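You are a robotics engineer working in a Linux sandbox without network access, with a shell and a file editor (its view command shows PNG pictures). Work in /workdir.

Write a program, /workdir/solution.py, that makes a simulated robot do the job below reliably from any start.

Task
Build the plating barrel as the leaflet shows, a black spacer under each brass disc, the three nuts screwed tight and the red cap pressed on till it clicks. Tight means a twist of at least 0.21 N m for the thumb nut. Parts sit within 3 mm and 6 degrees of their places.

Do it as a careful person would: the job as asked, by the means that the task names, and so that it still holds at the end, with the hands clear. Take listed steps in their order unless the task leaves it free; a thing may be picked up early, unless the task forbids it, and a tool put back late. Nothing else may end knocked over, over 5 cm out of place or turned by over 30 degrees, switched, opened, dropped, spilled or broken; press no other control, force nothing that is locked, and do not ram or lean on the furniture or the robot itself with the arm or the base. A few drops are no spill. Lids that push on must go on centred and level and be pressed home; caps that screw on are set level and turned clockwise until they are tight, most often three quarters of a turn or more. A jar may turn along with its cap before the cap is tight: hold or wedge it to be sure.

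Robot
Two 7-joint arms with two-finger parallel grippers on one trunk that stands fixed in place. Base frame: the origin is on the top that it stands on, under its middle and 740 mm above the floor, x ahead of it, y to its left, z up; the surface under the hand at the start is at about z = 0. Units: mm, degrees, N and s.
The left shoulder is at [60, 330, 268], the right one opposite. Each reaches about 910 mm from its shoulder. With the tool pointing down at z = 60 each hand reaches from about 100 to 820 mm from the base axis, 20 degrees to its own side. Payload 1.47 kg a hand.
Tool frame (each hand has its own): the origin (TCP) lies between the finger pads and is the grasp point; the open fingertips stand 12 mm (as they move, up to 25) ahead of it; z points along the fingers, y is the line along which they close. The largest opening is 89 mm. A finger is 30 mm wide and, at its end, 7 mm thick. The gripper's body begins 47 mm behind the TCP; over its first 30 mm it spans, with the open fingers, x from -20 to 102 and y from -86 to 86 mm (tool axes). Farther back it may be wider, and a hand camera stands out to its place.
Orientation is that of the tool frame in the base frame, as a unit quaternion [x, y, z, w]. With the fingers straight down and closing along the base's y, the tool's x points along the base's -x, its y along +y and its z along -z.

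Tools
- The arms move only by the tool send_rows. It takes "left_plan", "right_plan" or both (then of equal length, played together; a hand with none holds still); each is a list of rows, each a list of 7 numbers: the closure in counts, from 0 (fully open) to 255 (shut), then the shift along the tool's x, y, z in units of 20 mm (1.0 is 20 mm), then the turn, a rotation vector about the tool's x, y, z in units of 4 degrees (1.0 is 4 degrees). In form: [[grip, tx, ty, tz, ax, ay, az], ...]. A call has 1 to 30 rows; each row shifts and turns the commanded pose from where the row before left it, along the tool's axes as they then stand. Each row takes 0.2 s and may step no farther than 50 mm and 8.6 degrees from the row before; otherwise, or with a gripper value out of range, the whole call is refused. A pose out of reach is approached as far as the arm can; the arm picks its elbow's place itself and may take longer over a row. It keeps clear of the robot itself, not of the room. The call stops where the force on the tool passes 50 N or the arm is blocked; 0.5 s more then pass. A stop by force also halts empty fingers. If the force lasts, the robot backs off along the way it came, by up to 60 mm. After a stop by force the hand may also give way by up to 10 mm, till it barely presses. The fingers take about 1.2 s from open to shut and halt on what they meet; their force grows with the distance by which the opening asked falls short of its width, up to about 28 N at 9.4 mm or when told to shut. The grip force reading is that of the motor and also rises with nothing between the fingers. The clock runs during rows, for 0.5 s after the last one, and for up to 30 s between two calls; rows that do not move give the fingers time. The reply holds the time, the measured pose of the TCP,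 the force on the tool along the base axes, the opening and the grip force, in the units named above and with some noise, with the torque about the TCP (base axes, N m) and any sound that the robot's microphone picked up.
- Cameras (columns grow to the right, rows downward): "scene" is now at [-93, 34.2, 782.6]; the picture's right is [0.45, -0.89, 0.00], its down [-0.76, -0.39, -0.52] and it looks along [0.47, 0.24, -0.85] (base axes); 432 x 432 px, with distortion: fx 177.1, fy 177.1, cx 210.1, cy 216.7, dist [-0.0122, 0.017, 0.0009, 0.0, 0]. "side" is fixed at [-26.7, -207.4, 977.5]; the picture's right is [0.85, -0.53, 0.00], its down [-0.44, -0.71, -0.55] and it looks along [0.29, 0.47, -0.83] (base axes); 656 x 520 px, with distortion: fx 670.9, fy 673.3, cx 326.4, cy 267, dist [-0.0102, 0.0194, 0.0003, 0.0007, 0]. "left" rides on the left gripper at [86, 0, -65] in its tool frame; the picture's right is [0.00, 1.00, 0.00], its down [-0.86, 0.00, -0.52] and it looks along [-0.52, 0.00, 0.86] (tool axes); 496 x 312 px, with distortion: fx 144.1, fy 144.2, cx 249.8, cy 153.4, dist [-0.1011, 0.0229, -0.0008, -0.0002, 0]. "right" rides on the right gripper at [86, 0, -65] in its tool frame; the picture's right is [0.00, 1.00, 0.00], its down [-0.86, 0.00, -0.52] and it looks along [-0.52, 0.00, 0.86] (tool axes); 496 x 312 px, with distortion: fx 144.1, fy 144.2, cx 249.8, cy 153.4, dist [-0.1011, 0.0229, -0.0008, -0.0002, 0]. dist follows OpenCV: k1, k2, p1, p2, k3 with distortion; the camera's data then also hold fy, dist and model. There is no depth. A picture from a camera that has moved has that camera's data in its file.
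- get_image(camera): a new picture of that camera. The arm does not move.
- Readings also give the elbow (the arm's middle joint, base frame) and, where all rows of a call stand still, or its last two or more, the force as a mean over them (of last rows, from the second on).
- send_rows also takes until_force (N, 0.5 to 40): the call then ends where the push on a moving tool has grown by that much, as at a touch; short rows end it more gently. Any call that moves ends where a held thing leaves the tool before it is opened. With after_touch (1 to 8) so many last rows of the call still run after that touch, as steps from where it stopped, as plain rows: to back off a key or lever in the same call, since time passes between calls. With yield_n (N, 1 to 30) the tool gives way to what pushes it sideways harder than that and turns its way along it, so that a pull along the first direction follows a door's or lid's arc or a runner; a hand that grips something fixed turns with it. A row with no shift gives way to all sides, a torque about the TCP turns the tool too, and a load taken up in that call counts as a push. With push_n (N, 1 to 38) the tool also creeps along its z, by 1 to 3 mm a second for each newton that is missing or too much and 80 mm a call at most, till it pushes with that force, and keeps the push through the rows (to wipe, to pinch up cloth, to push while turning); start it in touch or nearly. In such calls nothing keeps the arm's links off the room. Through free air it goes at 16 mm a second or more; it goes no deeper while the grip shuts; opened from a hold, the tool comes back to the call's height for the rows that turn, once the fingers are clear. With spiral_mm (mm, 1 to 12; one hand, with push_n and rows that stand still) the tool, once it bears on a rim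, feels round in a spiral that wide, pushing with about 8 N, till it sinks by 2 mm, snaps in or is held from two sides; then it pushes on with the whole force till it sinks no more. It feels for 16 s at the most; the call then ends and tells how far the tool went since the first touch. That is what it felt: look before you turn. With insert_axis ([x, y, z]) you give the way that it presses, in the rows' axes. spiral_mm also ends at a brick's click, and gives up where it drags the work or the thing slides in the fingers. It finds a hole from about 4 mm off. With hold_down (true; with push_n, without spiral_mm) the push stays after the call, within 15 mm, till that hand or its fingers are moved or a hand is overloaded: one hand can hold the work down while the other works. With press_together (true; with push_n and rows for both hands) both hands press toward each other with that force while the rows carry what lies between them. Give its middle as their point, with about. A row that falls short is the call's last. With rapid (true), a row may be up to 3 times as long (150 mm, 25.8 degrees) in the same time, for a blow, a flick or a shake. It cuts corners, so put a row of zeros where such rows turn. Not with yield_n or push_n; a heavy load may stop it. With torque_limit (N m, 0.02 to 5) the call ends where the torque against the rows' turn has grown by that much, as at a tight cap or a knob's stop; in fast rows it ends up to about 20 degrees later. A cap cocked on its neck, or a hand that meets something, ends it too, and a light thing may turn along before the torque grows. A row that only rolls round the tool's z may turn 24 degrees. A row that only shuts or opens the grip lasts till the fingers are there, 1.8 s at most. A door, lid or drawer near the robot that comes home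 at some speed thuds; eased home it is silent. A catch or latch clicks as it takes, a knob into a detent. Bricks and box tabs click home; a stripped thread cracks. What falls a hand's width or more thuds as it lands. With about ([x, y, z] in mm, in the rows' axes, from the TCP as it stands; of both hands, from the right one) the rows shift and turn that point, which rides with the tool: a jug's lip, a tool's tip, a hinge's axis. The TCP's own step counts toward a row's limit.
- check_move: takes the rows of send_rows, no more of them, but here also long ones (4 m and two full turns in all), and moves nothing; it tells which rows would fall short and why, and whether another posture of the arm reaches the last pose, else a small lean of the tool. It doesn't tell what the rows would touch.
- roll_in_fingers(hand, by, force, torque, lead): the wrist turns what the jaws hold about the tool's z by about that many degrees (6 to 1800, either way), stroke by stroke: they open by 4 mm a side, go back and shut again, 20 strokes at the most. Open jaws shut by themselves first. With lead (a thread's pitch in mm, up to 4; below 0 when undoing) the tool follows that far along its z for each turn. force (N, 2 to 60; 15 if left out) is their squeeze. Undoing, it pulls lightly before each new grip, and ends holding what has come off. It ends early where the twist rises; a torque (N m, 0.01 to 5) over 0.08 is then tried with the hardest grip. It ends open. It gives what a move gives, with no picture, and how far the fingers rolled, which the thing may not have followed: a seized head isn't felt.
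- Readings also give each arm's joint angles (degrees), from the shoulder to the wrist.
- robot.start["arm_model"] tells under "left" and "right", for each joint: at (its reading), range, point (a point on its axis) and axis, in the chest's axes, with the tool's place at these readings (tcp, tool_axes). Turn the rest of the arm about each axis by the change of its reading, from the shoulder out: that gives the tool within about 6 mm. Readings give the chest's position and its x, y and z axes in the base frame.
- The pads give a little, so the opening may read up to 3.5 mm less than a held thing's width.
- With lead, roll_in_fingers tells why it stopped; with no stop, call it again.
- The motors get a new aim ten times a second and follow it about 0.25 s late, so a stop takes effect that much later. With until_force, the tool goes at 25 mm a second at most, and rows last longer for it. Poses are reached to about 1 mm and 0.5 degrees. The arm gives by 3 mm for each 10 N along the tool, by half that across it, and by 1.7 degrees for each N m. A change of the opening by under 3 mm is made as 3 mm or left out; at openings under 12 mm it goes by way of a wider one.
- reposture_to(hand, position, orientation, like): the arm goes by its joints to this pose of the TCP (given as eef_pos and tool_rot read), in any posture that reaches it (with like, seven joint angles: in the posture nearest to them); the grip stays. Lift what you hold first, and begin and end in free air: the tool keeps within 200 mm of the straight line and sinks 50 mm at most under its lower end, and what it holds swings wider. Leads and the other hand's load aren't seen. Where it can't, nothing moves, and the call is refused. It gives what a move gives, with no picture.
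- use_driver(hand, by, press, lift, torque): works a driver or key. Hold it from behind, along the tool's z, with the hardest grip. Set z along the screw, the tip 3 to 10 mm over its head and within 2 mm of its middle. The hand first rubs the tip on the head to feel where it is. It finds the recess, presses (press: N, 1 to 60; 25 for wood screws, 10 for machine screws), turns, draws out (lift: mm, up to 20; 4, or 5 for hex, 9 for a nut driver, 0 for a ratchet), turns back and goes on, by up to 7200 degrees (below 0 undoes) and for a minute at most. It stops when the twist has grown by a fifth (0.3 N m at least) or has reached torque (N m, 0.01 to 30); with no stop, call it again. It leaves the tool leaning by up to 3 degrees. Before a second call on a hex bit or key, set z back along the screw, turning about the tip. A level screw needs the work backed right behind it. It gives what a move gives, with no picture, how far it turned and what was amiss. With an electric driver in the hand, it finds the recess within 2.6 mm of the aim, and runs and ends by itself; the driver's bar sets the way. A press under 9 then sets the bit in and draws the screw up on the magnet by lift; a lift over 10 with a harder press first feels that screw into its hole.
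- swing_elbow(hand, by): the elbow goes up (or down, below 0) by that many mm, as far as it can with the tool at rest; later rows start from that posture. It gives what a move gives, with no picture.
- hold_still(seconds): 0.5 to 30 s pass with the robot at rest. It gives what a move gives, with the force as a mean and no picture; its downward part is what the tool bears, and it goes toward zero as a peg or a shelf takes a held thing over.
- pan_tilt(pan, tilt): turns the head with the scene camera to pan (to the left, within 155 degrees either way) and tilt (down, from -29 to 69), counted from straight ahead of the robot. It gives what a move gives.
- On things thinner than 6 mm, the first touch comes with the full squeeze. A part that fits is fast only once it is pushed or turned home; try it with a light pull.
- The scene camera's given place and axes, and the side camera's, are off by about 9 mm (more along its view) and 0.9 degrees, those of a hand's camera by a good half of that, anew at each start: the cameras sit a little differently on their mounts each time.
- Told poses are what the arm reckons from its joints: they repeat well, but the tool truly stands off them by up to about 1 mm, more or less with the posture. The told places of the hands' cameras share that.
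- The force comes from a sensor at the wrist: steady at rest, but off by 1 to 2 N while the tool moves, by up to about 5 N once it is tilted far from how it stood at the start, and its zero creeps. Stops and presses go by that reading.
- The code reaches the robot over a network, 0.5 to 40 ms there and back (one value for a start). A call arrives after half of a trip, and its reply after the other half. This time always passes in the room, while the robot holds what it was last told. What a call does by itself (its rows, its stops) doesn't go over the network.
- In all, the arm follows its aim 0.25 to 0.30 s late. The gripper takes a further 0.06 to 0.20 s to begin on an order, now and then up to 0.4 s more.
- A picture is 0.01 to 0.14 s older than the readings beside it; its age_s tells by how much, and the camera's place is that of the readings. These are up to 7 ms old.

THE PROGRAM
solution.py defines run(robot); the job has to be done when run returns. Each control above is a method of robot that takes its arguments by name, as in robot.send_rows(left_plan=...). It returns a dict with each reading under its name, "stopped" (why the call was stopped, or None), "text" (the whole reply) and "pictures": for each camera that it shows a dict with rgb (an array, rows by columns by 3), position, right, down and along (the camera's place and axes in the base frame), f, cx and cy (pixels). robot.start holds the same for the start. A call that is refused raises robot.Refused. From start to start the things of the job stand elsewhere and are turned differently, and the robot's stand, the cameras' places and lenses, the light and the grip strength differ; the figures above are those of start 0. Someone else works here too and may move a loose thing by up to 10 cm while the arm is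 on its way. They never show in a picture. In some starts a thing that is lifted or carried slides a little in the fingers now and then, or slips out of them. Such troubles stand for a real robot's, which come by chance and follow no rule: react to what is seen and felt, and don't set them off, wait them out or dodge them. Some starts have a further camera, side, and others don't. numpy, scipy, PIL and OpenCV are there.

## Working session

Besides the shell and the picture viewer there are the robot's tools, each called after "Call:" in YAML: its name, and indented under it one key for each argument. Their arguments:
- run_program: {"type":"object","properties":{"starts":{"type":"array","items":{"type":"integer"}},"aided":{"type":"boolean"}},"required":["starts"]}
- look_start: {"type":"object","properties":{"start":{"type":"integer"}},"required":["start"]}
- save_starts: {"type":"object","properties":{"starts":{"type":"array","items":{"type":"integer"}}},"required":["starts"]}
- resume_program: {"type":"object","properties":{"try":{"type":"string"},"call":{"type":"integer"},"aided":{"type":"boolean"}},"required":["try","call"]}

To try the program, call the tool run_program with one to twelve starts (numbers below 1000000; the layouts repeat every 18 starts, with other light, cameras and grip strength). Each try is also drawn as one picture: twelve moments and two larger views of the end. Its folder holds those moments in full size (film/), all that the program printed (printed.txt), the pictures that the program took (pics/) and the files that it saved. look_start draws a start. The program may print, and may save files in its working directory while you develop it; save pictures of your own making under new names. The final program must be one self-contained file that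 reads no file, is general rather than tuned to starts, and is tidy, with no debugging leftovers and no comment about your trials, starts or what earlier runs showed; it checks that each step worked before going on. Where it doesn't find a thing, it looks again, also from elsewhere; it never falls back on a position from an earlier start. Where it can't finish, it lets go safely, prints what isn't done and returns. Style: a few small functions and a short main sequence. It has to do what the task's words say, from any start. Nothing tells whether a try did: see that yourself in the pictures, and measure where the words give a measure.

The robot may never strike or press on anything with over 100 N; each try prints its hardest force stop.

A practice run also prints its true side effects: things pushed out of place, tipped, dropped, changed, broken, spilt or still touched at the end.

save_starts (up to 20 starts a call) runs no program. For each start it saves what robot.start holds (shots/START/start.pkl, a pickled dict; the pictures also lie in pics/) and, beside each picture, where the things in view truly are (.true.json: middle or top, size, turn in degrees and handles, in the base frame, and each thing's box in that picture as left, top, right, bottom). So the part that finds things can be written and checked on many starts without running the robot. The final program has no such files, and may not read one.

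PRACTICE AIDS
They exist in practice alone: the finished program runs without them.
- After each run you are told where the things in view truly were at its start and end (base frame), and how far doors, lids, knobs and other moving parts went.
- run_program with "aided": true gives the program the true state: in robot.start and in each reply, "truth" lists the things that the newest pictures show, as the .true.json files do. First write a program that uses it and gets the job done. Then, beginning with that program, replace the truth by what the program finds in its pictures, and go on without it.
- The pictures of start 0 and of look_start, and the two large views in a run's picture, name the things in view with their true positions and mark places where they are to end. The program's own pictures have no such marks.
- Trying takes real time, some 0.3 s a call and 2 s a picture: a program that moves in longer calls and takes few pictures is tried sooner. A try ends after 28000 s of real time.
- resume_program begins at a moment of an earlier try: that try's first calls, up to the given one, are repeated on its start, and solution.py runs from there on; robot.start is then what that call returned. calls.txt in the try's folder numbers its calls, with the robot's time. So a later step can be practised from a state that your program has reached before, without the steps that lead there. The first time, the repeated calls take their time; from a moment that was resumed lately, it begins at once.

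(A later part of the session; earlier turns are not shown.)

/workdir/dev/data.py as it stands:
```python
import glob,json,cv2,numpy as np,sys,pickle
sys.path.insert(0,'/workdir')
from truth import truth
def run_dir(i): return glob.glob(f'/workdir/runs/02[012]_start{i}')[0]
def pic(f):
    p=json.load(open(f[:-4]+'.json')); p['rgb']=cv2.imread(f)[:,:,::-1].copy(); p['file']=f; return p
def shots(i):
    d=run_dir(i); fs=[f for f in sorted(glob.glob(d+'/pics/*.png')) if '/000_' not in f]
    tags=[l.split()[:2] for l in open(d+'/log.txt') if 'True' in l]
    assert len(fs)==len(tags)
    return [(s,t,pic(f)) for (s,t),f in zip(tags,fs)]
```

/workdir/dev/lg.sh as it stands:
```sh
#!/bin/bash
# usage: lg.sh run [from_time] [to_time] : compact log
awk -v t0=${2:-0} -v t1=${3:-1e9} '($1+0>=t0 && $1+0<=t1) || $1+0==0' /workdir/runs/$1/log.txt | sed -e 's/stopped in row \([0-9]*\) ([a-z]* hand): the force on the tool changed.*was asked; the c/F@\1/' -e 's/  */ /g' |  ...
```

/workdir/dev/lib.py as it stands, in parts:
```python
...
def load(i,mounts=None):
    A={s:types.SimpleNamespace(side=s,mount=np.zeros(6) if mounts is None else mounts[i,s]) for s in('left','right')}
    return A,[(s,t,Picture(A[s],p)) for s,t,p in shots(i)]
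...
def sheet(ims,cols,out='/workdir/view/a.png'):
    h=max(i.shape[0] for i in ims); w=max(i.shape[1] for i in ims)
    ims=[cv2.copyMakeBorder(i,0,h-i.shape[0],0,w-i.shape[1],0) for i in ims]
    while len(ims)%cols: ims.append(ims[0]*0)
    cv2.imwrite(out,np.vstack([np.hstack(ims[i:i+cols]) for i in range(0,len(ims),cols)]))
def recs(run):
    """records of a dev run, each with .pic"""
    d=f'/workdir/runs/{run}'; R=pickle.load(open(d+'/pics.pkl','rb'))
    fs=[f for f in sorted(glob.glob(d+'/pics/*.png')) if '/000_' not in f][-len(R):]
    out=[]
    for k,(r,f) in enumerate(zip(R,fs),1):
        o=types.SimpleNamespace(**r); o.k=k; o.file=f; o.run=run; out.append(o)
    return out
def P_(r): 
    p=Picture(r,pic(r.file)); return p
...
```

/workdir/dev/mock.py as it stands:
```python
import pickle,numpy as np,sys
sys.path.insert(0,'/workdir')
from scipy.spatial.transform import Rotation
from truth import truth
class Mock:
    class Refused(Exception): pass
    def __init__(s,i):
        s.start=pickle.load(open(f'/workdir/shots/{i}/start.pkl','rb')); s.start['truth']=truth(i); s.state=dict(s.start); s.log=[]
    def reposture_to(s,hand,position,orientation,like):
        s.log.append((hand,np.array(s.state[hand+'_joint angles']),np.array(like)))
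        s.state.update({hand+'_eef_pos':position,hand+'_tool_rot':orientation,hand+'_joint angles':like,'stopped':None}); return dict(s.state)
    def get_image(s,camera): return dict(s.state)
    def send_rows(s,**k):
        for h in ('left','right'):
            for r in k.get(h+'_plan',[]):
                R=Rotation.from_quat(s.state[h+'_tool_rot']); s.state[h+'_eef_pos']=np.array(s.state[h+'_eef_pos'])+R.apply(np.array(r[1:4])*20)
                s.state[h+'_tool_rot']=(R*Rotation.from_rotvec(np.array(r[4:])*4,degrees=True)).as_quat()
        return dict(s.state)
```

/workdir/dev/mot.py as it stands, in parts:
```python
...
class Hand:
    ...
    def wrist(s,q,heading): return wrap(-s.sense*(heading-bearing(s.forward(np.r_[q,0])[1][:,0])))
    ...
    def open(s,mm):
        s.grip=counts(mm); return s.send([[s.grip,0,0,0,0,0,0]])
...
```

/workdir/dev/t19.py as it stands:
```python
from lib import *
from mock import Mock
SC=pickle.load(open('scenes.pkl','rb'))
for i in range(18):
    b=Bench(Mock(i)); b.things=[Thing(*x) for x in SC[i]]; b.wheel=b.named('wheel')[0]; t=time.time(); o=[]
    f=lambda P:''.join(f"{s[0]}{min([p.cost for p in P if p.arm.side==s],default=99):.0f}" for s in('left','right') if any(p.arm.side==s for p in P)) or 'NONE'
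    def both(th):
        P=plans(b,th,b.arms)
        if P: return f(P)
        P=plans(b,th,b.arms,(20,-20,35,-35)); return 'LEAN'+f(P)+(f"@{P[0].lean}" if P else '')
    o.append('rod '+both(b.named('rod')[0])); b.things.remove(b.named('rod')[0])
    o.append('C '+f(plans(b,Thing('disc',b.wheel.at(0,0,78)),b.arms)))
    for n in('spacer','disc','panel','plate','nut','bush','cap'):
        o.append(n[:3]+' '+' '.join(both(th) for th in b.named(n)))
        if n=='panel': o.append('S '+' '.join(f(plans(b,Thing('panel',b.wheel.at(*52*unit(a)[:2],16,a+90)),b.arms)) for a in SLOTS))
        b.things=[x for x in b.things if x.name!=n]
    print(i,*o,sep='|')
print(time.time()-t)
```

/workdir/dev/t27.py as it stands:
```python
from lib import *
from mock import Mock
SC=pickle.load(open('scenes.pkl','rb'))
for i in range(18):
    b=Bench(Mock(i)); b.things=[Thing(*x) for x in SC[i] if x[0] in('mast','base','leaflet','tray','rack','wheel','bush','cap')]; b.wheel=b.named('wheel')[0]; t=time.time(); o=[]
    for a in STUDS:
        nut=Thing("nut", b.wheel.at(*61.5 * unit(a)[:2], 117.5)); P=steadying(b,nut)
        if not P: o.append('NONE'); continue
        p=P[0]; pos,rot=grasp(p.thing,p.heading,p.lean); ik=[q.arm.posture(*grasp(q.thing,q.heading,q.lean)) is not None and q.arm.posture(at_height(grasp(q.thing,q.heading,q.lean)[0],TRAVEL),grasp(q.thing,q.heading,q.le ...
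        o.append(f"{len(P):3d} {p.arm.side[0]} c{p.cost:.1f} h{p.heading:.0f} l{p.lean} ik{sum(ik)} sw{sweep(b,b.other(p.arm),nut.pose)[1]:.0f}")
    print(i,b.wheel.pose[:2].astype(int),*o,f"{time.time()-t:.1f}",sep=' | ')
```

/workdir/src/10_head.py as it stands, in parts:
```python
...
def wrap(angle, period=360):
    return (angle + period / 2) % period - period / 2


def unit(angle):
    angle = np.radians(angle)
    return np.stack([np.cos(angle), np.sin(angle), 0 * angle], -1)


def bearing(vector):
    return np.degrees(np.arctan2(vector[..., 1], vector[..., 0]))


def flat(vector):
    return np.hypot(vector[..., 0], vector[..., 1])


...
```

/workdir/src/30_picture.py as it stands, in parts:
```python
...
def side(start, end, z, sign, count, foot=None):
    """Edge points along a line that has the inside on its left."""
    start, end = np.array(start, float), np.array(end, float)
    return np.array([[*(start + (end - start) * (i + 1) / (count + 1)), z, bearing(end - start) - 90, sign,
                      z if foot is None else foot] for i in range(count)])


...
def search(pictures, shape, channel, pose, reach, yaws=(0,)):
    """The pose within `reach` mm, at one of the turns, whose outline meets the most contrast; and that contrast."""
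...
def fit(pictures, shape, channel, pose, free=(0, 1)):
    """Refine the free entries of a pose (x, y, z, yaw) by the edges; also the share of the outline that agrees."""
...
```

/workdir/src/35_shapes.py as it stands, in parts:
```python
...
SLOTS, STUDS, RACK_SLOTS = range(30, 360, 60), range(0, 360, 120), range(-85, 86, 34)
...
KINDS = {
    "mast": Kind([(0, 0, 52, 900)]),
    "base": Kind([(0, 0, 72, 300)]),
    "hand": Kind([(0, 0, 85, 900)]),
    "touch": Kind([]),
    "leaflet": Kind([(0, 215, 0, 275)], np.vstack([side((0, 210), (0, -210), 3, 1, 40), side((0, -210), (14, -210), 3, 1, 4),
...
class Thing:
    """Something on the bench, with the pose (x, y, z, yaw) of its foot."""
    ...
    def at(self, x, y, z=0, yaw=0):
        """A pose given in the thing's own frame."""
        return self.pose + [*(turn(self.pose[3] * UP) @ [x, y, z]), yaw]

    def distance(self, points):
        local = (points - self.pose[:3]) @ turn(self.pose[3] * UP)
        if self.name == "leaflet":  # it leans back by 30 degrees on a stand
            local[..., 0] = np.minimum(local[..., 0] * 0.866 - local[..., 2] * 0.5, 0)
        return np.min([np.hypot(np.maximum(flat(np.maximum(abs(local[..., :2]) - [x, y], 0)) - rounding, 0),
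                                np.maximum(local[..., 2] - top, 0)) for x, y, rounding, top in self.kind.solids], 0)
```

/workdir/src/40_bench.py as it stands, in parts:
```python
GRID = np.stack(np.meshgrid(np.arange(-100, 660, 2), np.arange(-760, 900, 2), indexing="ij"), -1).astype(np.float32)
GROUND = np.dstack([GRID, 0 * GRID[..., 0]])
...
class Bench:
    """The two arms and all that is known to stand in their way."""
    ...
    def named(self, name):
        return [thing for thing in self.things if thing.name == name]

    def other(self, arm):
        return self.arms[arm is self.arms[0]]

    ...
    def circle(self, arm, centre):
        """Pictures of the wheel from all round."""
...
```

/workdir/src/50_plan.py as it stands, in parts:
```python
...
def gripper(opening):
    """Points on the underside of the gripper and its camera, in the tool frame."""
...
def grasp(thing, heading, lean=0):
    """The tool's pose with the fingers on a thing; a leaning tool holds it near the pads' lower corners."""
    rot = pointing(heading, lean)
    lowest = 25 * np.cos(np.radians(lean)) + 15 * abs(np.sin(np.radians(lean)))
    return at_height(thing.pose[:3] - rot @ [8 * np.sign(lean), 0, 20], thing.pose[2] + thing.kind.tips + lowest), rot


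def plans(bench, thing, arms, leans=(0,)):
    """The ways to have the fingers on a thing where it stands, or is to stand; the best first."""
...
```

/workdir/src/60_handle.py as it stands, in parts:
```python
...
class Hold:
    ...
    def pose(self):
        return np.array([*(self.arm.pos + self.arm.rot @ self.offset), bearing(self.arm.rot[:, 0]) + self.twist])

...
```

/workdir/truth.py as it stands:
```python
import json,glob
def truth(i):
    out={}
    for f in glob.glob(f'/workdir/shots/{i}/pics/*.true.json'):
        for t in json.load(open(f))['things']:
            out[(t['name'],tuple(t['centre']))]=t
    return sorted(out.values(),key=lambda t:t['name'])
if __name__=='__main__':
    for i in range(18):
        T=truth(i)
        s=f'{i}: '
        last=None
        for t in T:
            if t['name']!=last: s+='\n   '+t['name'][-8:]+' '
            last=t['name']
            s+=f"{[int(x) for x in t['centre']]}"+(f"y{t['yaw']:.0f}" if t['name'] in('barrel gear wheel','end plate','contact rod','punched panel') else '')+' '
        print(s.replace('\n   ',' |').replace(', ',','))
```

```bash
cd /workdir && dev/lg.sh 027_start13 | head -50; sed -n 15,75p runs/027_start13/moves.txt | cut -c1-150
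```

```text
 0.0 #0 STEP 15 fit_nut 0
 548.5 #6 hover nut r [ 228 -498 18] h=-45 lean=0 cost=1.0
 550.5 #8 locate nut pic1 moved [2.3 1.2 0. ] score 0.83 support 0.51 err [ 0.3 0.2 -28. ]
 554.9 #11 held nut 30.0
 560.6 #15 hover nut r [ 159 -135 117] h=-16 lean=0 cost=1.3
 561.8 #17 inhand nut true-est(tool) [-0.4 0.3 0.6] tilt 1.0 op 30.0
 561.8 #17 locate wheel pic2 moved [-0.8 0.4 0.3] score 0.66 support 0.70 err [-0.3 -0.6 0.5]
 561.8 #17 scan pic2 shift -0.8 score 0.10
 561.8 #17 offset nut [-0.3 -0. 28.1]
 566.7 #20 ! r [ 159.3 -135.3 152.3] F [ 0.3 -1.3 1.5] T [0.09, 0.04, 0.02] op 30.0 FORCE
 566.7 #20 sweep [209.5 300. ]
 655.5 #61 ! r [ 158.3 -134.5 146.9] F [-0.4 -0.4 0.9] T [0.26, -0.06, 0.03] op 30.0 TORQUE
 658.6 #65 TROUBLE the wheel is not where it should be ['confirm', 'locate', 'locate', '__init__']
 658.6 #65 locate wheel pic3 moved [-0.3 -0.5 -1. ] score 0.11 support 0.18 err [-0.6 -1.1 -0.5]
 702.1 #94 FOUND wheel [ 211.5 -165.5 0. 148. ] true [ 212. -166. 0. 89. 0.]
 709.4 #97 hover nut r [ 352 -504 18] h=-30 lean=0 cost=0.0
 711.4 #99 locate nut pic17 moved [-1. 3.9 0. ] score 0.83 support 0.43 err [ -3. 1.9 -28. ]
 715.9 #102 held nut 30.0
 721.4 #106 hover nut r [ 159 -132 117] h=-17 lean=0 cost=1.3
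 722.6 #108 inhand nut true-est(tool) [3.5 0.2 0. ] tilt 0.0 op 30.0
 722.6 #108 locate wheel pic18 moved [-0.2 -1. 0.3] score 0.58 support 0.60 err [-0.7 -0.5 -0.7]
 722.6 #108 scan pic18 shift 2.8 score 0.09
 722.6 #108 offset nut [-1.5 0. 31.5]
 727.0 #111 ! r [ 161. -134.6 161.3] F [ 0.2 -0.9 1.4] T [0.11, 0.06, 0.01] op 30.0 FORCE
 727.0 #111 touches [-1.5 0. 31.5]
 730.1 #114 ! r [ 161.9 -135.3 161.3] F [ 0.3 -0.8 1.2] T [0.08, 0.06, 0.01] op 30.0 FORCE
 730.1 #114 touches [-1.5 0. 31.5]
 733.4 #117 ! r [ 159.2 -134.2 161.2] F [ 0.3 -0.9 1.3] T [0.1, 0.05, 0.02] op 30.0 FORCE
 733.4 #117 touches [-1.5 0. 31.5]
 736.7 #120 ! r [ 159.9 -135.4 161.5] F [ 0.3 -1. 1.2] T [0.11, 0.06, 0.01] op 30.0 FORCE
 736.7 #120 touches [-1.5 0. 31.5]
 740.2 #123 ! r [ 161.7 -133.1 161.3] F [ 0.1 -0.9 1.4] T [0.09, 0.04, 0.01] op 30.0 FORCE
 740.2 #123 touches [-1.5 0. 31.5]
 743.5 #126 ! r [ 162.6 -135.3 161.3] F [ 0.2 -1. 1.3] T [0.1, 0.04, 0.01] op 30.0 FORCE
 743.5 #126 touches [-1.5 0. 31.5]
 746.8 #129 ! r [ 158.2 -133.8 161.2] F [ 0.3 -0.8 1.1] T [0.09, 0.05, 0.01] op 30.0 FORCE
 746.8 #129 touches [-1.5 0. 31.5]
 750.1 #132 ! r [ 161.4 -135.9 161.4] F [ 0.2 -0.9 1.3] T [0.11, 0.06, 0.02] op 30.0 FORCE
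 750.1 #132 touches [-1.5 0. 31.5]
 753.6 #135 ! r [ 159.9 -132.6 161.3] F [ 0.5 -1.1 1.1] T [0.13, 0.08, 0.01] op 30.0 FORCE
 753.6 #135 touches [-1.5 0. 31.5]
 757.0 #138 ! r [ 162.2 -133.3 161.3] F [ 0.6 -0.6 1.1] T [0.1, 0.09, 0.02] op 30.0 FORCE
 757.0 #138 touches [-1.5 0. 31.5]
 760.3 #141 ! r [ 158.6 -135.6 161.4] F [ 0.5 -1. 1.3] T [0.1, 0.09, 0.02] op 30.0 FORCE
 760.3 #141 touches [-1.5 0. 31.5]
 763.7 #144 ! r [ 159.7 -136.5 161.2] F [ 0.3 -1.1 1.3] T [0.13, 0.07, 0.01] op 30.0 FORCE
 763.7 #144 touches [-1.5 0. 31.5]
 767.2 #147 ! r [ 161.6 -131.2 161.3] F [ 0.2 -1.1 1.5] T [0.12, 0.06, 0.02] op 30.0 FORCE
 767.2 #147 touches [-1.5 0. 31.5]
 768.2 #148 TROUBLE the nut will not go in ['persist', 'persist', 'fit_nut', 'enter']
 564.7 #19 send r [ 159.  -135.8  160. ] F [ 0.4 -0.6  0.6] T [0.07, 0.05, 0.02] op 30.0 {'until_force': 4}  
 566.7 #20 send r [ 159.3 -135.3  152.3] F [ 0.3 -1.3  1.5] T [0.09, 0.04, 0.02] op 30.0 {'until_force': 4}  FORCE
 568.1 #21 send r [ 158.4 -135.3  152.1] F [-0.1 -0.4  1.2] T [0.04, 0.06, 0.05] op 30.0 {'push_n': 3, 'torque_limit': 0.1}  
 569.3 #22 send r [ 158.4 -135.3  152.1] F [ 0.3 -0.3  0.8] T [0.02, 0.06, 0.02] op 40.8   
 572.6 #23 send r [ 158.7 -135.7  151.2] F [ 0.4 -0.6  0.6] T [0.09, 0.06, 0.02] op 40.8   
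 573.4 #24 send r [ 158.8 -134.8  152.3] F [ 0.3 -0.4  0.5] T [0.05, 0.05, 0.01] op 40.8   
 574.8 #25 send r [ 158.8 -134.5  152.4] F [-0.3  0.3  1.1] T [0.08, 0.05, -0.01] op 29.5   
 579.7 #26 send r [ 158.8 -134.4  151.4] F [0.2 2.  2.9] T [0.2, 0.01, 0.03] op 29.5 {'push_n': 3, 'torque_limit': 0.1}  
 580.7 #27 send r [ 158.5 -135.3  149.9] F [ 0.3 -0.6  0.6] T [0.08, 0.04, 0.01] op 40.3   
 583.9 #28 send r [ 159.  -134.9  150.2] F [ 0.1 -0.7  0.8] T [0.09, 0.01, 0.01] op 40.3   
 584.6 #29 send r [ 158.8 -135.9  151.2] F [ 0.2 -0.6  0.5] T [0.08, 0.04, 0.01] op 40.3   
 586.0 #30 send r [ 158.3 -135.6  151.1] F [ 0.  -1.1  0.9] T [0.12, 0.06, 0.0] op 30.0   
 591.4 #31 send r [ 159.  -135.5  149.9] F [ 1.1 -2.   3.6] T [0.04, 0.05, 0.04] op 30.0 {'push_n': 3, 'torque_limit': 0.1}  
 592.6 #32 send r [ 158.9 -135.5  149.1] F [ 0.2 -0.5  0.6] T [0.07, 0.03, 0.0] op 40.1   
 595.8 #33 send r [ 158.6 -135.8  149.1] F [ 0.2 -0.5  0.9] T [0.08, 0.02, 0.01] op 40.1   
 596.5 #34 send r [ 158.5 -134.5  150.2] F [ 0.3 -0.6  0.7] T [0.08, 0.04, 0.01] op 40.1   
 597.7 #35 send r [ 158.7 -134.9  150.1] F [ 0.4 -0.8  0.8] T [0.05, 0.03, 0.01] op 30.0   
 602.7 #36 send r [ 158.8 -134.8  149. ] F [ 0.4 -0.3  0.9] T [0.05, 0.04, 0.02] op 30.0 {'push_n': 3, 'torque_limit': 0.1}  
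 603.6 #37 send r [ 158.8 -134.9  148.9] F [ 0.3 -0.5  0.7] T [0.06, 0.05, 0.01] op 40.8   
 606.8 #38 send r [ 158.9 -135.4  148.5] F [ 0.4 -0.4  0.8] T [0.04, 0.04, 0.01] op 40.8   
 607.6 #39 send r [ 158.  -134.9  148.5] F [ 0.3 -0.5  0.6] T [0.06, 0.04, 0.01] op 40.8   
 608.7 #40 send r [ 157.9 -134.9  149.6] F [ 0.9 -2.   1.1] T [0.02, 0.02, 0.02] op 29.5   
 613.2 #41 send r [ 158.7 -134.9  148.5] F [-0.1 -2.6  3.5] T [0.03, 0.08, 0.04] op 29.5 {'push_n': 3, 'torque_limit': 0.1}  
 614.4 #42 send r [ 158.8 -134.9  148.4] F [ 0.2 -0.5  0.7] T [0.06, 0.03, 0.01] op 40.3   
 617.6 #43 send r [ 158.6 -134.9  147.7] F [ 0.3 -0.5  0.6] T [0.07, 0.04, 0.01] op 40.3   
 618.3 #44 send r [ 158.3 -135.3  148.3] F [ 0.4 -0.5  0.8] T [0.06, 0.06, 0.0] op 40.3   
 619.7 #45 send r [ 158.2 -135.   148.5] F [-0.6  0.9  1.1] T [0.08, 0.05, 0.01] op 30.0   
 624.2 #46 send r [ 158.2 -134.9  147.5] F [2.  2.4 3.2] T [0.04, 0.23, -0.02] op 30.0 {'push_n': 3, 'torque_limit': 0.1}  
 625.4 #47 send r [ 158.3 -135.5  147. ] F [ 0.2 -0.4  0.7] T [0.05, 0.02, 0.02] op 40.1   
 628.5 #48 send r [ 158.8 -135.2  147. ] F [ 0.3 -0.5  0.7] T [0.06, 0.04, 0.0] op 40.1   
 629.3 #49 send r [ 158.7 -135.1  147. ] F [ 0.2 -0.5  0.7] T [0.06, 0.03, 0.01] op 40.1   
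 630.6 #50 send r [ 158.5 -135.   147.1] F [0.5 2.4 0.7] T [0.08, 0.05, 0.02] op 30.0   
 634.2 #51 send r [ 157.9 -134.9  146.1] F [0.8 0.  1.5] T [0.11, -0.01, 0.04] op 30.0 {'push_n': 3, 'torque_limit': 0.1}  
 635.4 #52 send r [ 157.9 -134.9  146.1] F [ 0.1 -0.4  0.7] T [0.05, 0.02, 0.02] op 40.8   
 638.5 #53 send r [ 158.4 -135.6  146.1] F [ 0.1 -0.3  0.7] T [0.02, 0.0, 0.0] op 40.8   
 639.3 #54 send r [ 158.7 -134.6  147.1] F [-0.1 -0.5  0.6] T [0.06, -0.01, 0.01] op 40.8   
 640.7 #55 send r [ 158.6 -134.7  147.2] F [ 0.4 -0.8  1. ] T [0.04, -0.01, 0.02] op 29.5   
 647.2 #56 send r [ 158.  -133.5  146.4] F [-2.8  2.8  2.8] T [0.06, 0.11, 0.04] op 29.5 {'push_n': 3, 'torque_limit': 0.1}  
 648.8 #57 send r [ 157.9 -133.6  146.3] F [ 0.  -0.5  0.6] T [0.07, 0.0, 0.0] op 40.3   
 651.6 #58 send r [ 158.8 -135.4  145. ] F [ 0.3 -0.6  0.6] T [0.07, 0.05, -0.01] op 40.3   
 652.4 #59 send r [ 158.4 -135.3  146.7] F [ 0.1 -0.6  0.6] T [0.08, 0.02, 0.0] op 40.3   
 653.5 #60 send r [ 158.1 -134.8  146.9] F [-1.6  1.3  0.9] T [0.08, 0.06, 0.01] op 30.0   
 655.5 #61 send r [ 158.3 -134.5  146.9] F [-0.4 -0.4  0.9] T [0.26, -0.06, 0.03] op 30.0 {'push_n': 3, 'torque_limit': 0.1}  TORQUE
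 656.6 #62 send r [ 158.3 -134.5  146.9] F [ 0.2 -0.6  0.7] T [0.06, 0.02, 0.0] op 39.6   
 657.6 #63 send r [ 158.3 -134.9  167.3] F [ 0.2 -0.4  0.7] T [0.06, 0.03, 0.01] op 39.6   
 658.6 #64 send r [ 158.1 -134.8  214.9] F [ 0.4 -0.4  0.4] T [0.06, 0.07, 0.01] op 39.6   
 659.6 #66 send r [ 158.5 -134.3  289.4] F [ 0.1 -0.5  0.6] T [0.08, 0.02, 0.01] op 39.6   
 664.2 #67 repo r [ 194.1 -142.5  290.3] F [ 0.3 -0.4  0.5] T [0.06, 0.04, 0.0] op 39.6   
 667.1 #69 repo r [ 210.2 -168.9  290.6] F [ 0.4 -0.6  0.7] T [0.07, 0.05, 0.01] op 39.6   
 670.0 #71 repo r [ 237.3 -182.5  290.8] F [ 0.1 -0.4  0.5] T [0.06, 0.03, 0.0] op 39.6   
 674.7 #73 repo r [ 163.4 -716.3  290.4] F [ 0.5 -0.7  0.8] T [0.1, 0.08, 0.01] op 39.6   
 676.9 #74 repo l [292.7 564.4 290. ] F [-0.4  0.1 -0.3] T [-0.04, -0.05, -0.01] op 47.3   
 678.5 #76 repo l [379.2 329.9 290. ] F [-0.4  0.5 -0.1] T [-0.1, -0.04, -0.01] op 47.3   
 681.0 #78 repo l [328.7  61.7 290.2] F [-0.1  0.2 -0.3] T [-0.05, -0.01, -0.01] op 47.3   
 684.3 #80 repo l [394.7 -67.9 290.1] F [-0.5  0.  -0.3] T [-0.01, -0.07, 0.0] op 47.3   
 687.0 #82 repo l [259.3 162.6 290.8] F [-0.6  0.  -0.2] T [-0.02, -0.07, -0.01] op 47.3   
 689.4 #84 repo l [258.4 497.3 290.3] F [-0.1  0.3 -0.5] T [-0.05, -0.01, -0.01] op 47.3   
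 691.0 #86 repo l [163.4 716.5 290.5] F [ 0.   0.2 -0.4] T [-0.06, 0.01, 0.0] op 47.3   
 694.0 #87 repo r [ 379.7 -329.3  290.9] F [ 0.3 -0.7  0.8] T [0.11, 0.04, 0.0] op 39.6   
 696.5 #89 repo r [328.8 -61.7 289.6] F [ 0.4 -0.6  0.8] T [0.07, 0.05, 0.0] op 39.6   
 700.6 #91 repo r [403.6 -89.1 290.2] F [ 0.3 -0.5  0.9] T [0.07, 0.03, 0.01] op 39.6   
```

```bash
cd /workdir/dev && python3 t19.py; python3 t27.py
```

```text
0|rod l1r0|C l1r2|spa l1r2 l2 LEANl4@35|dis l5 l1r0 l2r0|pan l5 l5 l5 l5 l5 l5|S l2r3 l1 l2r3 l2r2 l1r2 l2r2|pla l2|nut l1r0 l2r0 l1r0|bus LEANNONE|cap l1r0
1|rod l1r1|C l1|spa LEANl5@35 LEANl2@20 LEANNONE|dis l1r0 l2r0 LEANl3@20|pan l5 l5 l4 l4 l4 l5|S l2 l1 l2 l2 l1r4 l2|pla l1|nut l1r0 l1r0 l1r0|bus l1r2|cap l1r0
2|rod l1r0|C l1r1|spa l2r0 l3r4 l1r1|dis LEANl3@20 l1r0 l1r0|pan l5 l5 l5 l5 l5 l5|S l2r2 l1r3 l2r2 l2r0 l1r1 l2r0|pla l2|nut l2r0 l4r0 l1r0|bus l4r3|cap l2r0
3|rod l2r0|C l1r0|spa l2r1 LEANl8r7@-35 l7r1|dis r2 l5r4 r0|pan l5r4 l5r4 l5r4 l5r4 l5 l6|S l2r1 l1r1 l2r1 l1r0 l2r1 l2r0|pla l1|nut r0 r0 LEANl10r1@20|bus r0|cap r0
4|rod l2r0|C l1r0|spa l1r0 l8 l3r0|dis l1r0 l4r1 r0|pan l5r5 l4r5 l4r4 l4r4 l4 l4|S l2r1 l1r1 l2r1 l2r0 l1r1 l2r0|pla l1|nut r0 r1 l6r1|bus LEANl3r3@20|cap l4r0
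5|rod l1r0|C l1r0|spa l2r0 l1r0 l1r0|dis l1r3 l1r0 l1r0|pan l5 l5 l5 l5 l5 l10|S l2r0 l1r1 l2r1 l2r0 l2r1 l1r2|pla l2|nut l7r3 l3r0 r2|bus l1r1|cap l2r0
6|rod l1r0|C l1r0|spa l2r5 l1r0 LEANr2@35|dis l1r0 l1r0 l3r0|pan l5 l5r6 l5r5 l4r5 l4 l6|S l2r0 l1r1 l2r1 l2r0 l1r1 l2r1|pla l1|nut l2r2 LEANr1@20 r0|bus l2r0|cap l2r0
7|rod l1r0|C l1r0|spa l1r0 l2r1 l4r0|dis l1r0 r1 r1|pan l5r6 l5r5 l5r5 l4r4 l4r4 l4r4|S l1r1 l2r1 l2r0 l1r1 l2r1 l2r0|pla l1|nut r0 l4r0 LEANl6r1@20|bus LEANr1@20|cap l3r0
8|rod l1r0|C l1r0|spa l1r0 l1r0 l3r1|dis l4r4 l4r6 l1r1|pan l5 l5 l5 l5 l5r6 l5|S l2r2 l2r0 l1r1 l2r1 l2r0 l1r2|pla l1|nut l8r1 l4r0 r0|bus l1r1|cap l1r0
9|rod l1r0|C l1r3|spa l4r4 l1r0 l1r0|dis l1r3 l1r1 l1r2|pan l5 l5 l5 l5 l5 l6|S l2 l1r2 l2r2 l2r3 l1 l2|pla l1|nut l1r0 l1r0 l2r0|bus l2r0|cap l1r0
10|rod l1r0|C l1r2|spa l2r0 LEANl2r3@20 l2r1|dis l3r2 LEANl4@35 l1r1|pan l5 l5 l5 l5 l5 LEANl6@35|S l2r3 l1 l2r3 l2r2 l1r2 l2r2|pla l2|nut LEANl7r8@20 l2r0 l1r0|bus l1r2|cap l1r0
11|rod l1r0|C l1r0|spa l1r0 r0 LEANr1@20|dis l1r1 l3r0 r0|pan l5r6 l5r5 l5r5 l5r5 l5r4 l4r4|S l2r1 l2r0 l1r1 l2r1 l2r0 l1r1|pla l2|nut l1r0 r0 l6r6|bus l1r0|cap l4r0
12|rod l1r0|C l1|spa l1r0 l6r6 l6r5|dis l1r1 l2r2 l1r1|pan l4 l4 l4 l4r7 l4 l4|S l4 NONE l3r1 l1 NONE l2|pla l1|nut l7r1 l2r1 l1r0|bus r0|cap l1r0
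13|rod r0|C l1r0|spa l3r0 l1r0 l1r1|dis r0 r2 l4r0|pan l4r3 l4r3 l4r3 l4r2 l4r3 l4r3|S r1 r1 l3r0 l1r1 l2r1 l2r0|pla l1r4|nut r0 r0 r0|bus l2r0|cap r0
14|rod r0|C l1r0|spa l2r1 r9 LEANr4@35|dis r1 r1 l2r2|pan l4r3 l4r3 l4r3 l4r3 l4r3 l4r3|S l2r1 l1r1 l2r0 l1r1 l2r1 l4r0|pla l2r1|nut r4 r0 r1|bus l2r0|cap r0
15|rod l1r0|C l1r2|spa l1 l1r1 LEANl2r6@20|dis l1r0 l1r0 l1r0|pan l5 l5 l5 l5 l4 l4|S l2r2 l2 l1 l2 l1r3 l2r2|pla l1|nut l1r0 l1r1 l3r0|bus l2r2|cap l1r0
16|rod l1r0|C l1r0|spa LEANl7r8@35 l3r1 LEANr1@20|dis l1r0 l2r0 l3r1|pan l5r4 l5r4 l4r4 l4 l5 l6|S l2r1 l1r1 l2r1 l2r0 l1r1 l2r0|pla l1|nut l2r1 l4r1 r0|bus l1r0|cap l4r0
17|rod l1r0|C l1|spa l1r2 LEANl7r9@20 l3|dis l1r0 LEANl3@20 l1r0|pan l5 l5 l5 l5 l4 l4|S l1 NONE l2 l2r2 l2r2 l2r4|pla l1|nut l1r1 l5r4 l1r0|bus l1r0|cap l1r0
1.3018198013305664
0 | [299 238] |  44 l c6.5 h90 l40 ik9 sw300 | 109 r c3.9 h75 l-40 ik10 sw285 |  67 r c8.0 h135 l-40 ik10 sw300 | 2.3
1 | [315 315] | NONE |  90 r c3.9 h75 l-40 ik10 sw300 |  51 l c10.9 h120 l55 ik10 sw210 | 1.4
2 | [308 170] |  71 l c5.5 h90 l40 ik9 sw300 | 113 r c4.0 h60 l-40 ik10 sw285 |  99 l c5.4 h90 l40 ik10 sw285 | 2.2
3 | [278  36] |  70 l c4.6 h330 l-40 ik8 sw300 | 104 r c3.9 h45 l-40 ik10 sw300 | 146 l c4.6 h30 l40 ik10 sw300 | 2.4
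4 | [289  39] |  74 l c4.6 h330 l-40 ik8 sw285 | 104 r c3.8 h45 l-40 ik10 sw300 | 144 l c4.6 h30 l40 ik10 sw300 | 2.9
5 | [259 143] | 106 r c3.8 h60 l-40 ik10 sw300 | 117 l c4.7 h60 l40 ik10 sw300 |  41 l c4.8 h195 l40 ik8 sw300 | 3.3
6 | [244  95] |  48 l c5.0 h180 l40 ik5 sw300 |  97 r c3.9 h60 l-40 ik9 sw300 | 149 l c4.6 h45 l40 ik10 sw300 | 3.3
7 | [193  47] | 178 r c4.6 h345 l40 ik10 sw195 |  68 l c5.1 h60 l40 ik8 sw300 |  57 r c4.3 h60 l-40 ik4 sw285 | 2.9
8 | [280 143] |  98 r c3.9 h60 l-40 ik10 sw300 | 115 r c5.1 h120 l-40 ik10 sw300 |  56 l c4.7 h60 l40 ik9 sw285 | 3.3
9 | [241 251] |  67 r c6.8 h90 l-40 ik10 sw105 |  73 l c4.9 h90 l40 ik9 sw180 |  47 r c3.8 h75 l-40 ik10 sw300 | 2.2
10 | [307 234] |  50 l c6.5 h90 l40 ik9 sw300 | 109 r c4.0 h60 l-40 ik10 sw285 |  73 r c7.9 h135 l-40 ik10 sw300 | 1.9
11 | [223  48] |  64 r c3.9 h60 l-40 ik7 sw300 | 168 r c4.8 h345 l40 ik10 sw300 |  64 l c5.0 h60 l40 ik4 sw300 | 2.2
12 | [ 33 152] |  88 r c4.2 h105 l-40 ik10 sw300 | NONE |  51 r c4.7 h165 l40 ik10 sw135 | 0.9
13 | [ 211 -166] | 124 l c6.0 h30 l40 ik10 sw300 |  86 l c3.8 h285 l-40 ik10 sw285 |  30 r c4.7 h165 l40 ik4 sw285 | 1.8
14 | [ 293 -160] |  92 l c3.9 h285 l-40 ik10 sw300 |  80 r c4.4 h315 l40 ik10 sw300 |  88 l c4.5 h270 l-40 ik10 sw285 | 2.3
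15 | [263 252] |  49 l c5.8 h75 l40 ik8 sw285 |  95 r c3.8 h75 l-40 ik10 sw300 |  28 r c5.9 h120 l-55 ik10 sw300 | 2.2
16 | [290  39] |  74 l c4.6 h330 l-40 ik8 sw285 | 104 r c3.8 h45 l-40 ik10 sw300 | 144 l c4.6 h30 l40 ik10 sw300 | 2.7
17 | [226 263] |  49 r c3.7 h75 l-40 ik10 sw300 | NONE |  41 l c5.5 h105 l40 ik10 sw195 | 1.3
```

```bash
cd /workdir/dev && cat > t30.py <<'E'
from lib import *
def shows(p,name,pose):
    k=KINDS[name]; q,sc=search([p],k.shape,k.channel,pose,2); q,su=fit([p],k.shape,k.channel,q,(2,)); return f"{sc:.2f}/{su:.2f}/{q[2]-pose[2]:+.0f}"
seq=[('rod',(0,0,16,0))]+[(n,(0,0,z+24*l,0)) for l in range(3) for n,z in(('spacer',30),('disc',46))]+[('panel',(*52*unit(a)[:2],16,a+90)) for a in SLOTS]+[('plate',(0,0,107.5,0)),('nut',(61.5,0,117.5,0))]
for run in('024_start13','024_start5','024_start2','024_start7'):
    R=[r for r in recs(run) if 'confirm' in r.tag]; o=[]
    for i,r in enumerate(R):
        w=Thing('wheel',[p for n,p in r.things if n=='wheel'][0]); p=P_(r)
        o.append(f"{seq[i][0][:3]} {shows(p,seq[i][0],w.at(*seq[i][1]))} [{shows(p,seq[i+1][0],w.at(*seq[i+1][1])) if i+1<len(seq) else ''}]")
    print(run,*o,sep='\n  ')
E
python3 t30.py | paste - - - - | column -t -s$'\t'
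```

```text
bash: column: command not found
```

```bash
cd /workdir/dev && python3 t30.py | paste - - - - 
```

```text
024_start13	  rod 0.51/0.77/-1 [0.06/0.28/+7]	  spa 0.43/0.59/+1 [0.02/0.09/+1]	  dis 0.52/0.81/+1 [0.26/0.33/+3]
  spa 0.70/0.82/+2 [0.20/0.28/-10]	  dis 0.49/0.69/+0 [0.18/0.36/+2]	  spa 0.71/0.86/+1 [0.17/0.25/-8]	  dis 0.49/0.64/-0 [0.11/0.20/+1]
  pan 0.79/0.57/-2 [0.16/0.49/+0]	  pan 0.77/0.75/-2 [0.08/0.22/+4]	  pan 0.95/0.56/+2 [-0.03/0.25/+3]	  pan 0.82/0.88/-3 [0.07/0.28/+2]
  pan 0.82/0.51/-2 [0.02/0.23/+6]	  pan 0.96/0.88/-2 [0.05/0.24/+0]	  pla 0.23/0.36/+0 [0.01/0.12/+2]	024_start5
  rod 0.50/0.80/+0 [0.17/0.30/+3]	  spa 0.49/0.86/-1 [0.02/0.09/-2]	  dis 0.48/0.67/+0 [0.19/0.39/+2]	  spa 0.61/0.83/+0 [0.18/0.43/-16]
  dis 0.39/0.58/+0 [0.09/0.30/+3]	  spa 0.55/0.81/+0 [0.14/0.13/+1]	  dis 0.41/0.56/-1 [-0.08/0.07/-1]	  pan 0.82/0.88/+2 [-0.01/0.21/-4]
  pan 0.76/0.88/-2 [-0.03/0.14/-0]	  pan 0.98/0.88/+1 [-0.05/0.17/+8]	  pan 0.85/0.50/-2 [0.03/0.19/+12]	024_start2
  rod 0.49/0.51/+1 [0.12/0.21/+5]	  spa 0.30/0.55/+2 [0.02/0.16/-0]	  dis 0.50/0.65/-2 [0.27/0.12/-9]	  spa 0.58/0.48/-1 [0.23/0.29/-7]
  dis 0.45/0.55/-1 [0.22/0.21/+7]	  spa 0.61/0.74/+1 [0.19/0.29/-8]	  dis 0.45/0.49/-1 [-0.10/0.20/-0]	  pan 0.85/0.64/+3 [-0.01/0.21/+4]
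  pan 0.70/0.69/+1 [-0.03/0.24/-8]	  pan 0.94/0.50/+3 [-0.12/0.16/+3]	024_start7	  rod 0.46/0.75/-0 [0.08/0.33/+6]
  spa 0.50/0.76/-0 [0.04/0.24/-1]	  dis 0.50/0.79/-1 [0.24/0.32/+5]	  spa 0.65/0.82/-1 [0.19/0.25/-5]	  dis 0.47/0.64/-1 [0.19/0.24/-2]
  spa 0.62/0.73/+1 [0.17/0.24/-3]	  dis 0.44/0.59/+1 [-0.06/0.26/+4]	  pan 0.82/0.50/-3 [0.07/0.20/+3]	  pan 0.96/0.88/-2 [0.07/0.32/-1]
  pan 0.80/0.75/-3 [0.06/0.28/+4]	  pan 0.81/0.12/-3 [-0.01/0.29/-6]		
```

```bash
cd /workdir/dev && cat > t31.py <<'E'
from lib import *
SC=pickle.load(open('scenes.pkl','rb'))
ims=[]
col=dict(mast=(0,0,0),base=(120,120,120),leaflet=(200,120,0),tray=(60,120,180),rack=(40,90,140),wheel=(110,90,70),plate=(150,120,100),panel=(0,200,200),rod=(0,80,255),spacer=(0,0,0),disc=(0,190,230),nut=(255,0,0),bush=(200,0,200),cap=(0,0,255))
for i in map(int,sys.argv[1:]):
    im=np.full((*GRID.shape[:2],3),255,np.uint8)
    for x in SC[i]:
        t=Thing(*x); im[t.distance(GROUND)<0.5]=col[t.name]
        if t.name=='wheel':
            for a in STUDS: c=((t.at(*61.5*unit(a)[:2])[:2]-GRID[0,0])/2).astype(int); cv2.circle(im,(int(c[1]),int(c[0])),3,(255,255,255),-1)
    im=np.ascontiguousarray(im[::-1,::-1][:,60:-60]); cv2.putText(im,str(i),(5,20),0,0.7,(0,0,0),2); ims.append(im)
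sheet(ims,2)
E
python3 t31.py 0 1 10 12 17 5
```

```text
(no output)
```

View /workdir/view/a.png

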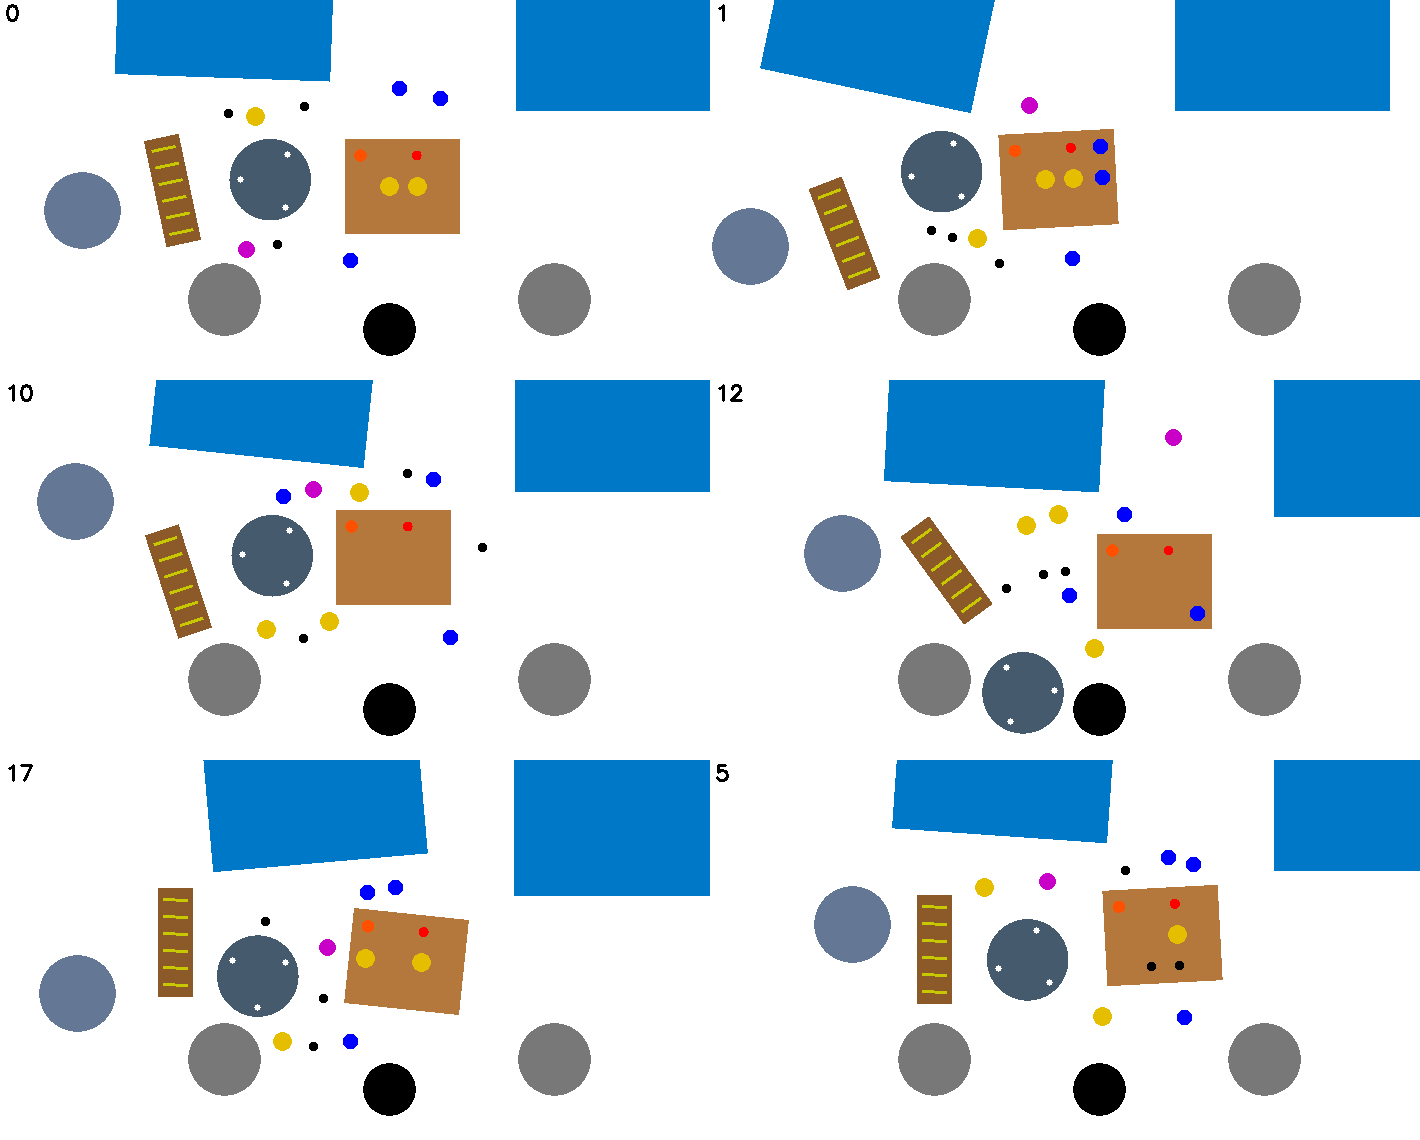

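```bash
cd /workdir/dev && cat > t32.py <<'E'
from lib import *
from mock import Mock
SC=pickle.load(open('scenes.pkl','rb'))
def B(i,drop=()):
    b=Bench(Mock(i)); b.things=[Thing(*x) for x in SC[i] if x[0] not in drop]; b.wheel=b.named('wheel')[0]; return b
def why(b,thing,leans,opening=None):
    body=gripper(opening or thing.kind.width+14); near=[o for o in b.things if 0.5<o.distance(thing.pose[:3])<300]; out=[]
    for arm,lean,heading in product(b.arms,leans,thing.pose[3]+np.arange(0,360,thing.kind.period)):
        pos,rot=grasp(thing,heading,lean); wrist=pos-247*rot[:,2]-arm.shoulder
        roll,span=wrap(heading-bearing(wrist)),np.hypot(flat(wrist)-76,wrist[2]); pts=pos+body@rot.T
        d={o.name:o.distance(pts).min() for o in near}; d['shoulder']=flat(pts-b.other(arm).shoulder).min()-127; d['span']=span-103; d['far']=660-flat(wrist); d['roll']=155-abs(roll)
        k=sorted(d,key=d.get); out.append((d[k[0]]+0.01*d[k[1]],f"{arm.side[0]} h{wrap(heading):.0f} l{lean} {k[0]} {d[k[0]]:.0f} {k[1]} {d[k[1]]:.0f}"))
    return [x[1] for x in sorted(out,reverse=True)[:4]]
L=(0,20,-20,35,-35,50,-50)
b=B(0,('spacer','disc','panel','plate','nut','rod')); print('L0 bush',why(b,b.named('bush')[0],L))
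b=B(1,('rod',)); 
for s in b.named('spacer'): print('L1 spacer',s.pose[:2],why(b,s,L))
for i in (12,17):
    b=B(i,('spacer','disc','rod'))
    for a in SLOTS:
        g=Thing('panel',b.wheel.at(*52*unit(a)[:2],16,a+90))
        if not plans(b,g,b.arms): print(i,a,g.pose[:2],why(b,g,(0,))[:2],why(b,g,(10,-10,20,-20,30,-30)))
for i in (5,10):
    b=B(i,('spacer','disc','rod')); g=min(b.named('panel'),key=lambda p:flat(p.pose[:3]-b.arms[0].shoulder)); b.things=[t for t in b.things if t.name!='panel']
    print(i,g.pose,why(b,g,(0,))[:2],why(b,g,(10,-10,20,-20,30,-30)))
E
python3 t32.py; grep -n "short\|TROUBLE" ../runs/024_start5/log.txt | tail -8 | cut -c1-250; tail -22 ../runs/024_start5/moves.txt | cut -c1-200
```

```text
L0 bush ['l h-90 l50 wheel 0 base 0', 'l h-60 l20 wheel 0 base 2', 'l h-120 l50 base 0 mast 34', 'l h-135 l50 base 0 span 29']
L1 spacer [184. 294.] ['l h-90 l35 spacer 12 base 12', 'l h90 l-35 roll 9 spacer 12', 'l h-105 l50 base 5 disc 19', 'l h75 l-50 base 5 roll 8']
L1 spacer [132. 200.] ['l h0 l20 span 24 disc 26', 'l h-120 l20 disc 22 span 26', 'l h-60 l20 disc 22 tray 38', 'l h-15 l20 disc 21 span 36']
L1 spacer [198. 336.] ['l h-90 l-50 roll 9 wheel 11', 'l h90 l35 wheel 1 base 7', 'l h-90 l-35 wheel 1 base 7', 'l h0 l50 wheel 0 base 48']
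12 90 [ 10.86 106.09] ['l h-26 l0 mast 0 span 78', 'l h154 l0 mast 0 roll 52'] ['l h154 l30 mast 15 span 70', 'l h-26 l-30 mast 15 roll 47', 'r h154 l30 mast 15 shoulder 38', 'r h-26 l-30 mast 15 roll 21']
12 270 [ 55.75 199.9 ] ['l h154 l0 base 0 span 7', 'l h-26 l0 base 0 span 7'] ['l h-26 l30 base 19 span 51', 'l h-26 l20 base 11 span 32', 'l h154 l-20 base 11 roll 16', 'l h154 l-30 roll 9 base 19']
17 90 [182.75 291.22] ['l h58 l0 base 0 span 6', 'l h-122 l0 base 0 span 6'] ['l h58 l30 base 9 panel 38', 'l h-122 l-30 base 9 roll 13', 'l h58 l20 base 3 span 24', 'l h-122 l-20 base 3 roll 22']
5 [195. 330.   8.  90.] ['l h90 l0 span 3 base 3', 'l h-90 l0 span 3 base 3'] ['l h-90 l-30 base 5 span 21', 'l h90 l30 base 5 span 21', 'l h90 l-30 base 5 span 21', 'l h-90 l30 wheel 4 base 5']
10 [175.16 395.73   8.   108.  ] ['l h108 l0 base 1 span 2', 'l h-72 l0 base 1 span 2'] ['l h108 l30 base 11 span 35', 'l h-72 l-30 base 11 roll 15', 'l h108 l20 base 5 span 19', 'l h-72 l-20 base 5 span 19']
100: 408.1 #301 TROUBLE the panel is not where it should be ['fetch', 'pick', 'check', '__init__']
115: 498.7 #372 TROUBLE the panel is not where it should be ['fit_panel', 'fetch', 'pick', '__init__']
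116: 536.7 #400 TROUBLE the panel is nowhere to be seen ['run', 'persist', 'g', 'find_again']
 494.1 #368 send l [195.7 329.6 140.5] F [-0.4  0.5  0.3] T [-0.09, -0.05, 0.0] op 18.8   
 495.0 #369 send l [195.7 330.3 135.4] F [0.1 0.3 0.4] T [-0.07, 0.0, -0.01] op 18.8 {'until_force': 6}  
 496.2 #370 send l [195.7 330.3 135.3] F [0.1 0.2 0.3] T [-0.06, 0.02, -0.01] op 0.0   
 497.3 #371 send l [195.7 330.3 135.3] F [0.  0.1 0.4] T [-0.03, 0.0, -0.01] op 18.8   
 498.7 #372 send l [196.  330.1 165.1] F [-0.2  0.4  0.3] T [-0.08, -0.04, -0.01] op 18.8   
 500.1 #373 send l [195.4 330.2 290.4] F [-0.2  0.6  0.7] T [-0.12, -0.05, -0.01] op 18.8   
 504.4 #374 repo l [276.1 374.7 290.2] F [-0.3  0.1  0. ] T [-0.05, -0.04, -0.01] op 18.8   
 507.4 #376 repo l [280.  329.2 289.9] F [-0.3  0.3  0.2] T [-0.06, -0.03, -0.02] op 18.8   
 510.4 #378 repo l [275.1 284.6 290.5] F [-0.3  0.4  0.3] T [-0.1, -0.05, -0.01] op 18.8   
 514.0 #380 repo l [294.  563.6 290.2] F [-0.1 -0.2  0.2] T [0.01, -0.01, -0.01] op 18.8   
 515.7 #382 repo l [379.7 329.1 290.1] F [-0.4  0.1  0.3] T [-0.04, -0.04, -0.02] op 18.8   
 517.4 #384 repo l [328.4  60.3 290.3] F [-0.3  0.4  0.3] T [-0.08, -0.05, -0.02] op 18.8   
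 520.7 #386 repo l [394.5 -68.7 290.9] F [-0.2  0.2  0.5] T [-0.07, -0.02, -0.02] op 18.8   
 522.6 #388 repo l [258.8 162.7 290. ] F [-0.1  0.3  0.1] T [-0.07, -0.02, 0.0] op 18.8   
 525.0 #390 repo l [259.4 497.1 290. ] F [0.  0.  0.2] T [-0.01, 0.0, 0.0] op 18.8   
 526.6 #392 repo l [163.5 716.7 290.2] F [-0.2  0.1  0.4] T [-0.04, -0.02, -0.03] op 18.8   
 529.9 #393 repo r [ 379.6 -329.7  290.3] F [-0.2  0.3  0. ] T [-0.04, -0.04, -0.01] op 88.8   
 531.8 #395 repo r [328.3 -60.7 290.3] F [-0.1  0.  -0.2] T [-0.01, -0.03, -0.01] op 88.8   
 535.1 #397 repo r [404.2 -89.3 289.4] F [-0.1  0.2 -0.3] T [-0.04, -0.02, 0.0] op 88.8   
 536.7 #399 repo r [ 227.  -130.8  290.2] F [ 0.1  0.2 -0.1] T [-0.03, 0.0, -0.01] op 88.8   
 540.3 #401 repo r [ 248.5 -461.2  290.1] F [ 0.1  0.  -0.1] T [-0.01, 0.01, 0.0] op 88.8   
 542.6 #402 repo r [ 164.4 -715.6  290.8] F [-0.3 -0.5  0.1] T [0.06, -0.06, -0.01] op 88.8   
```

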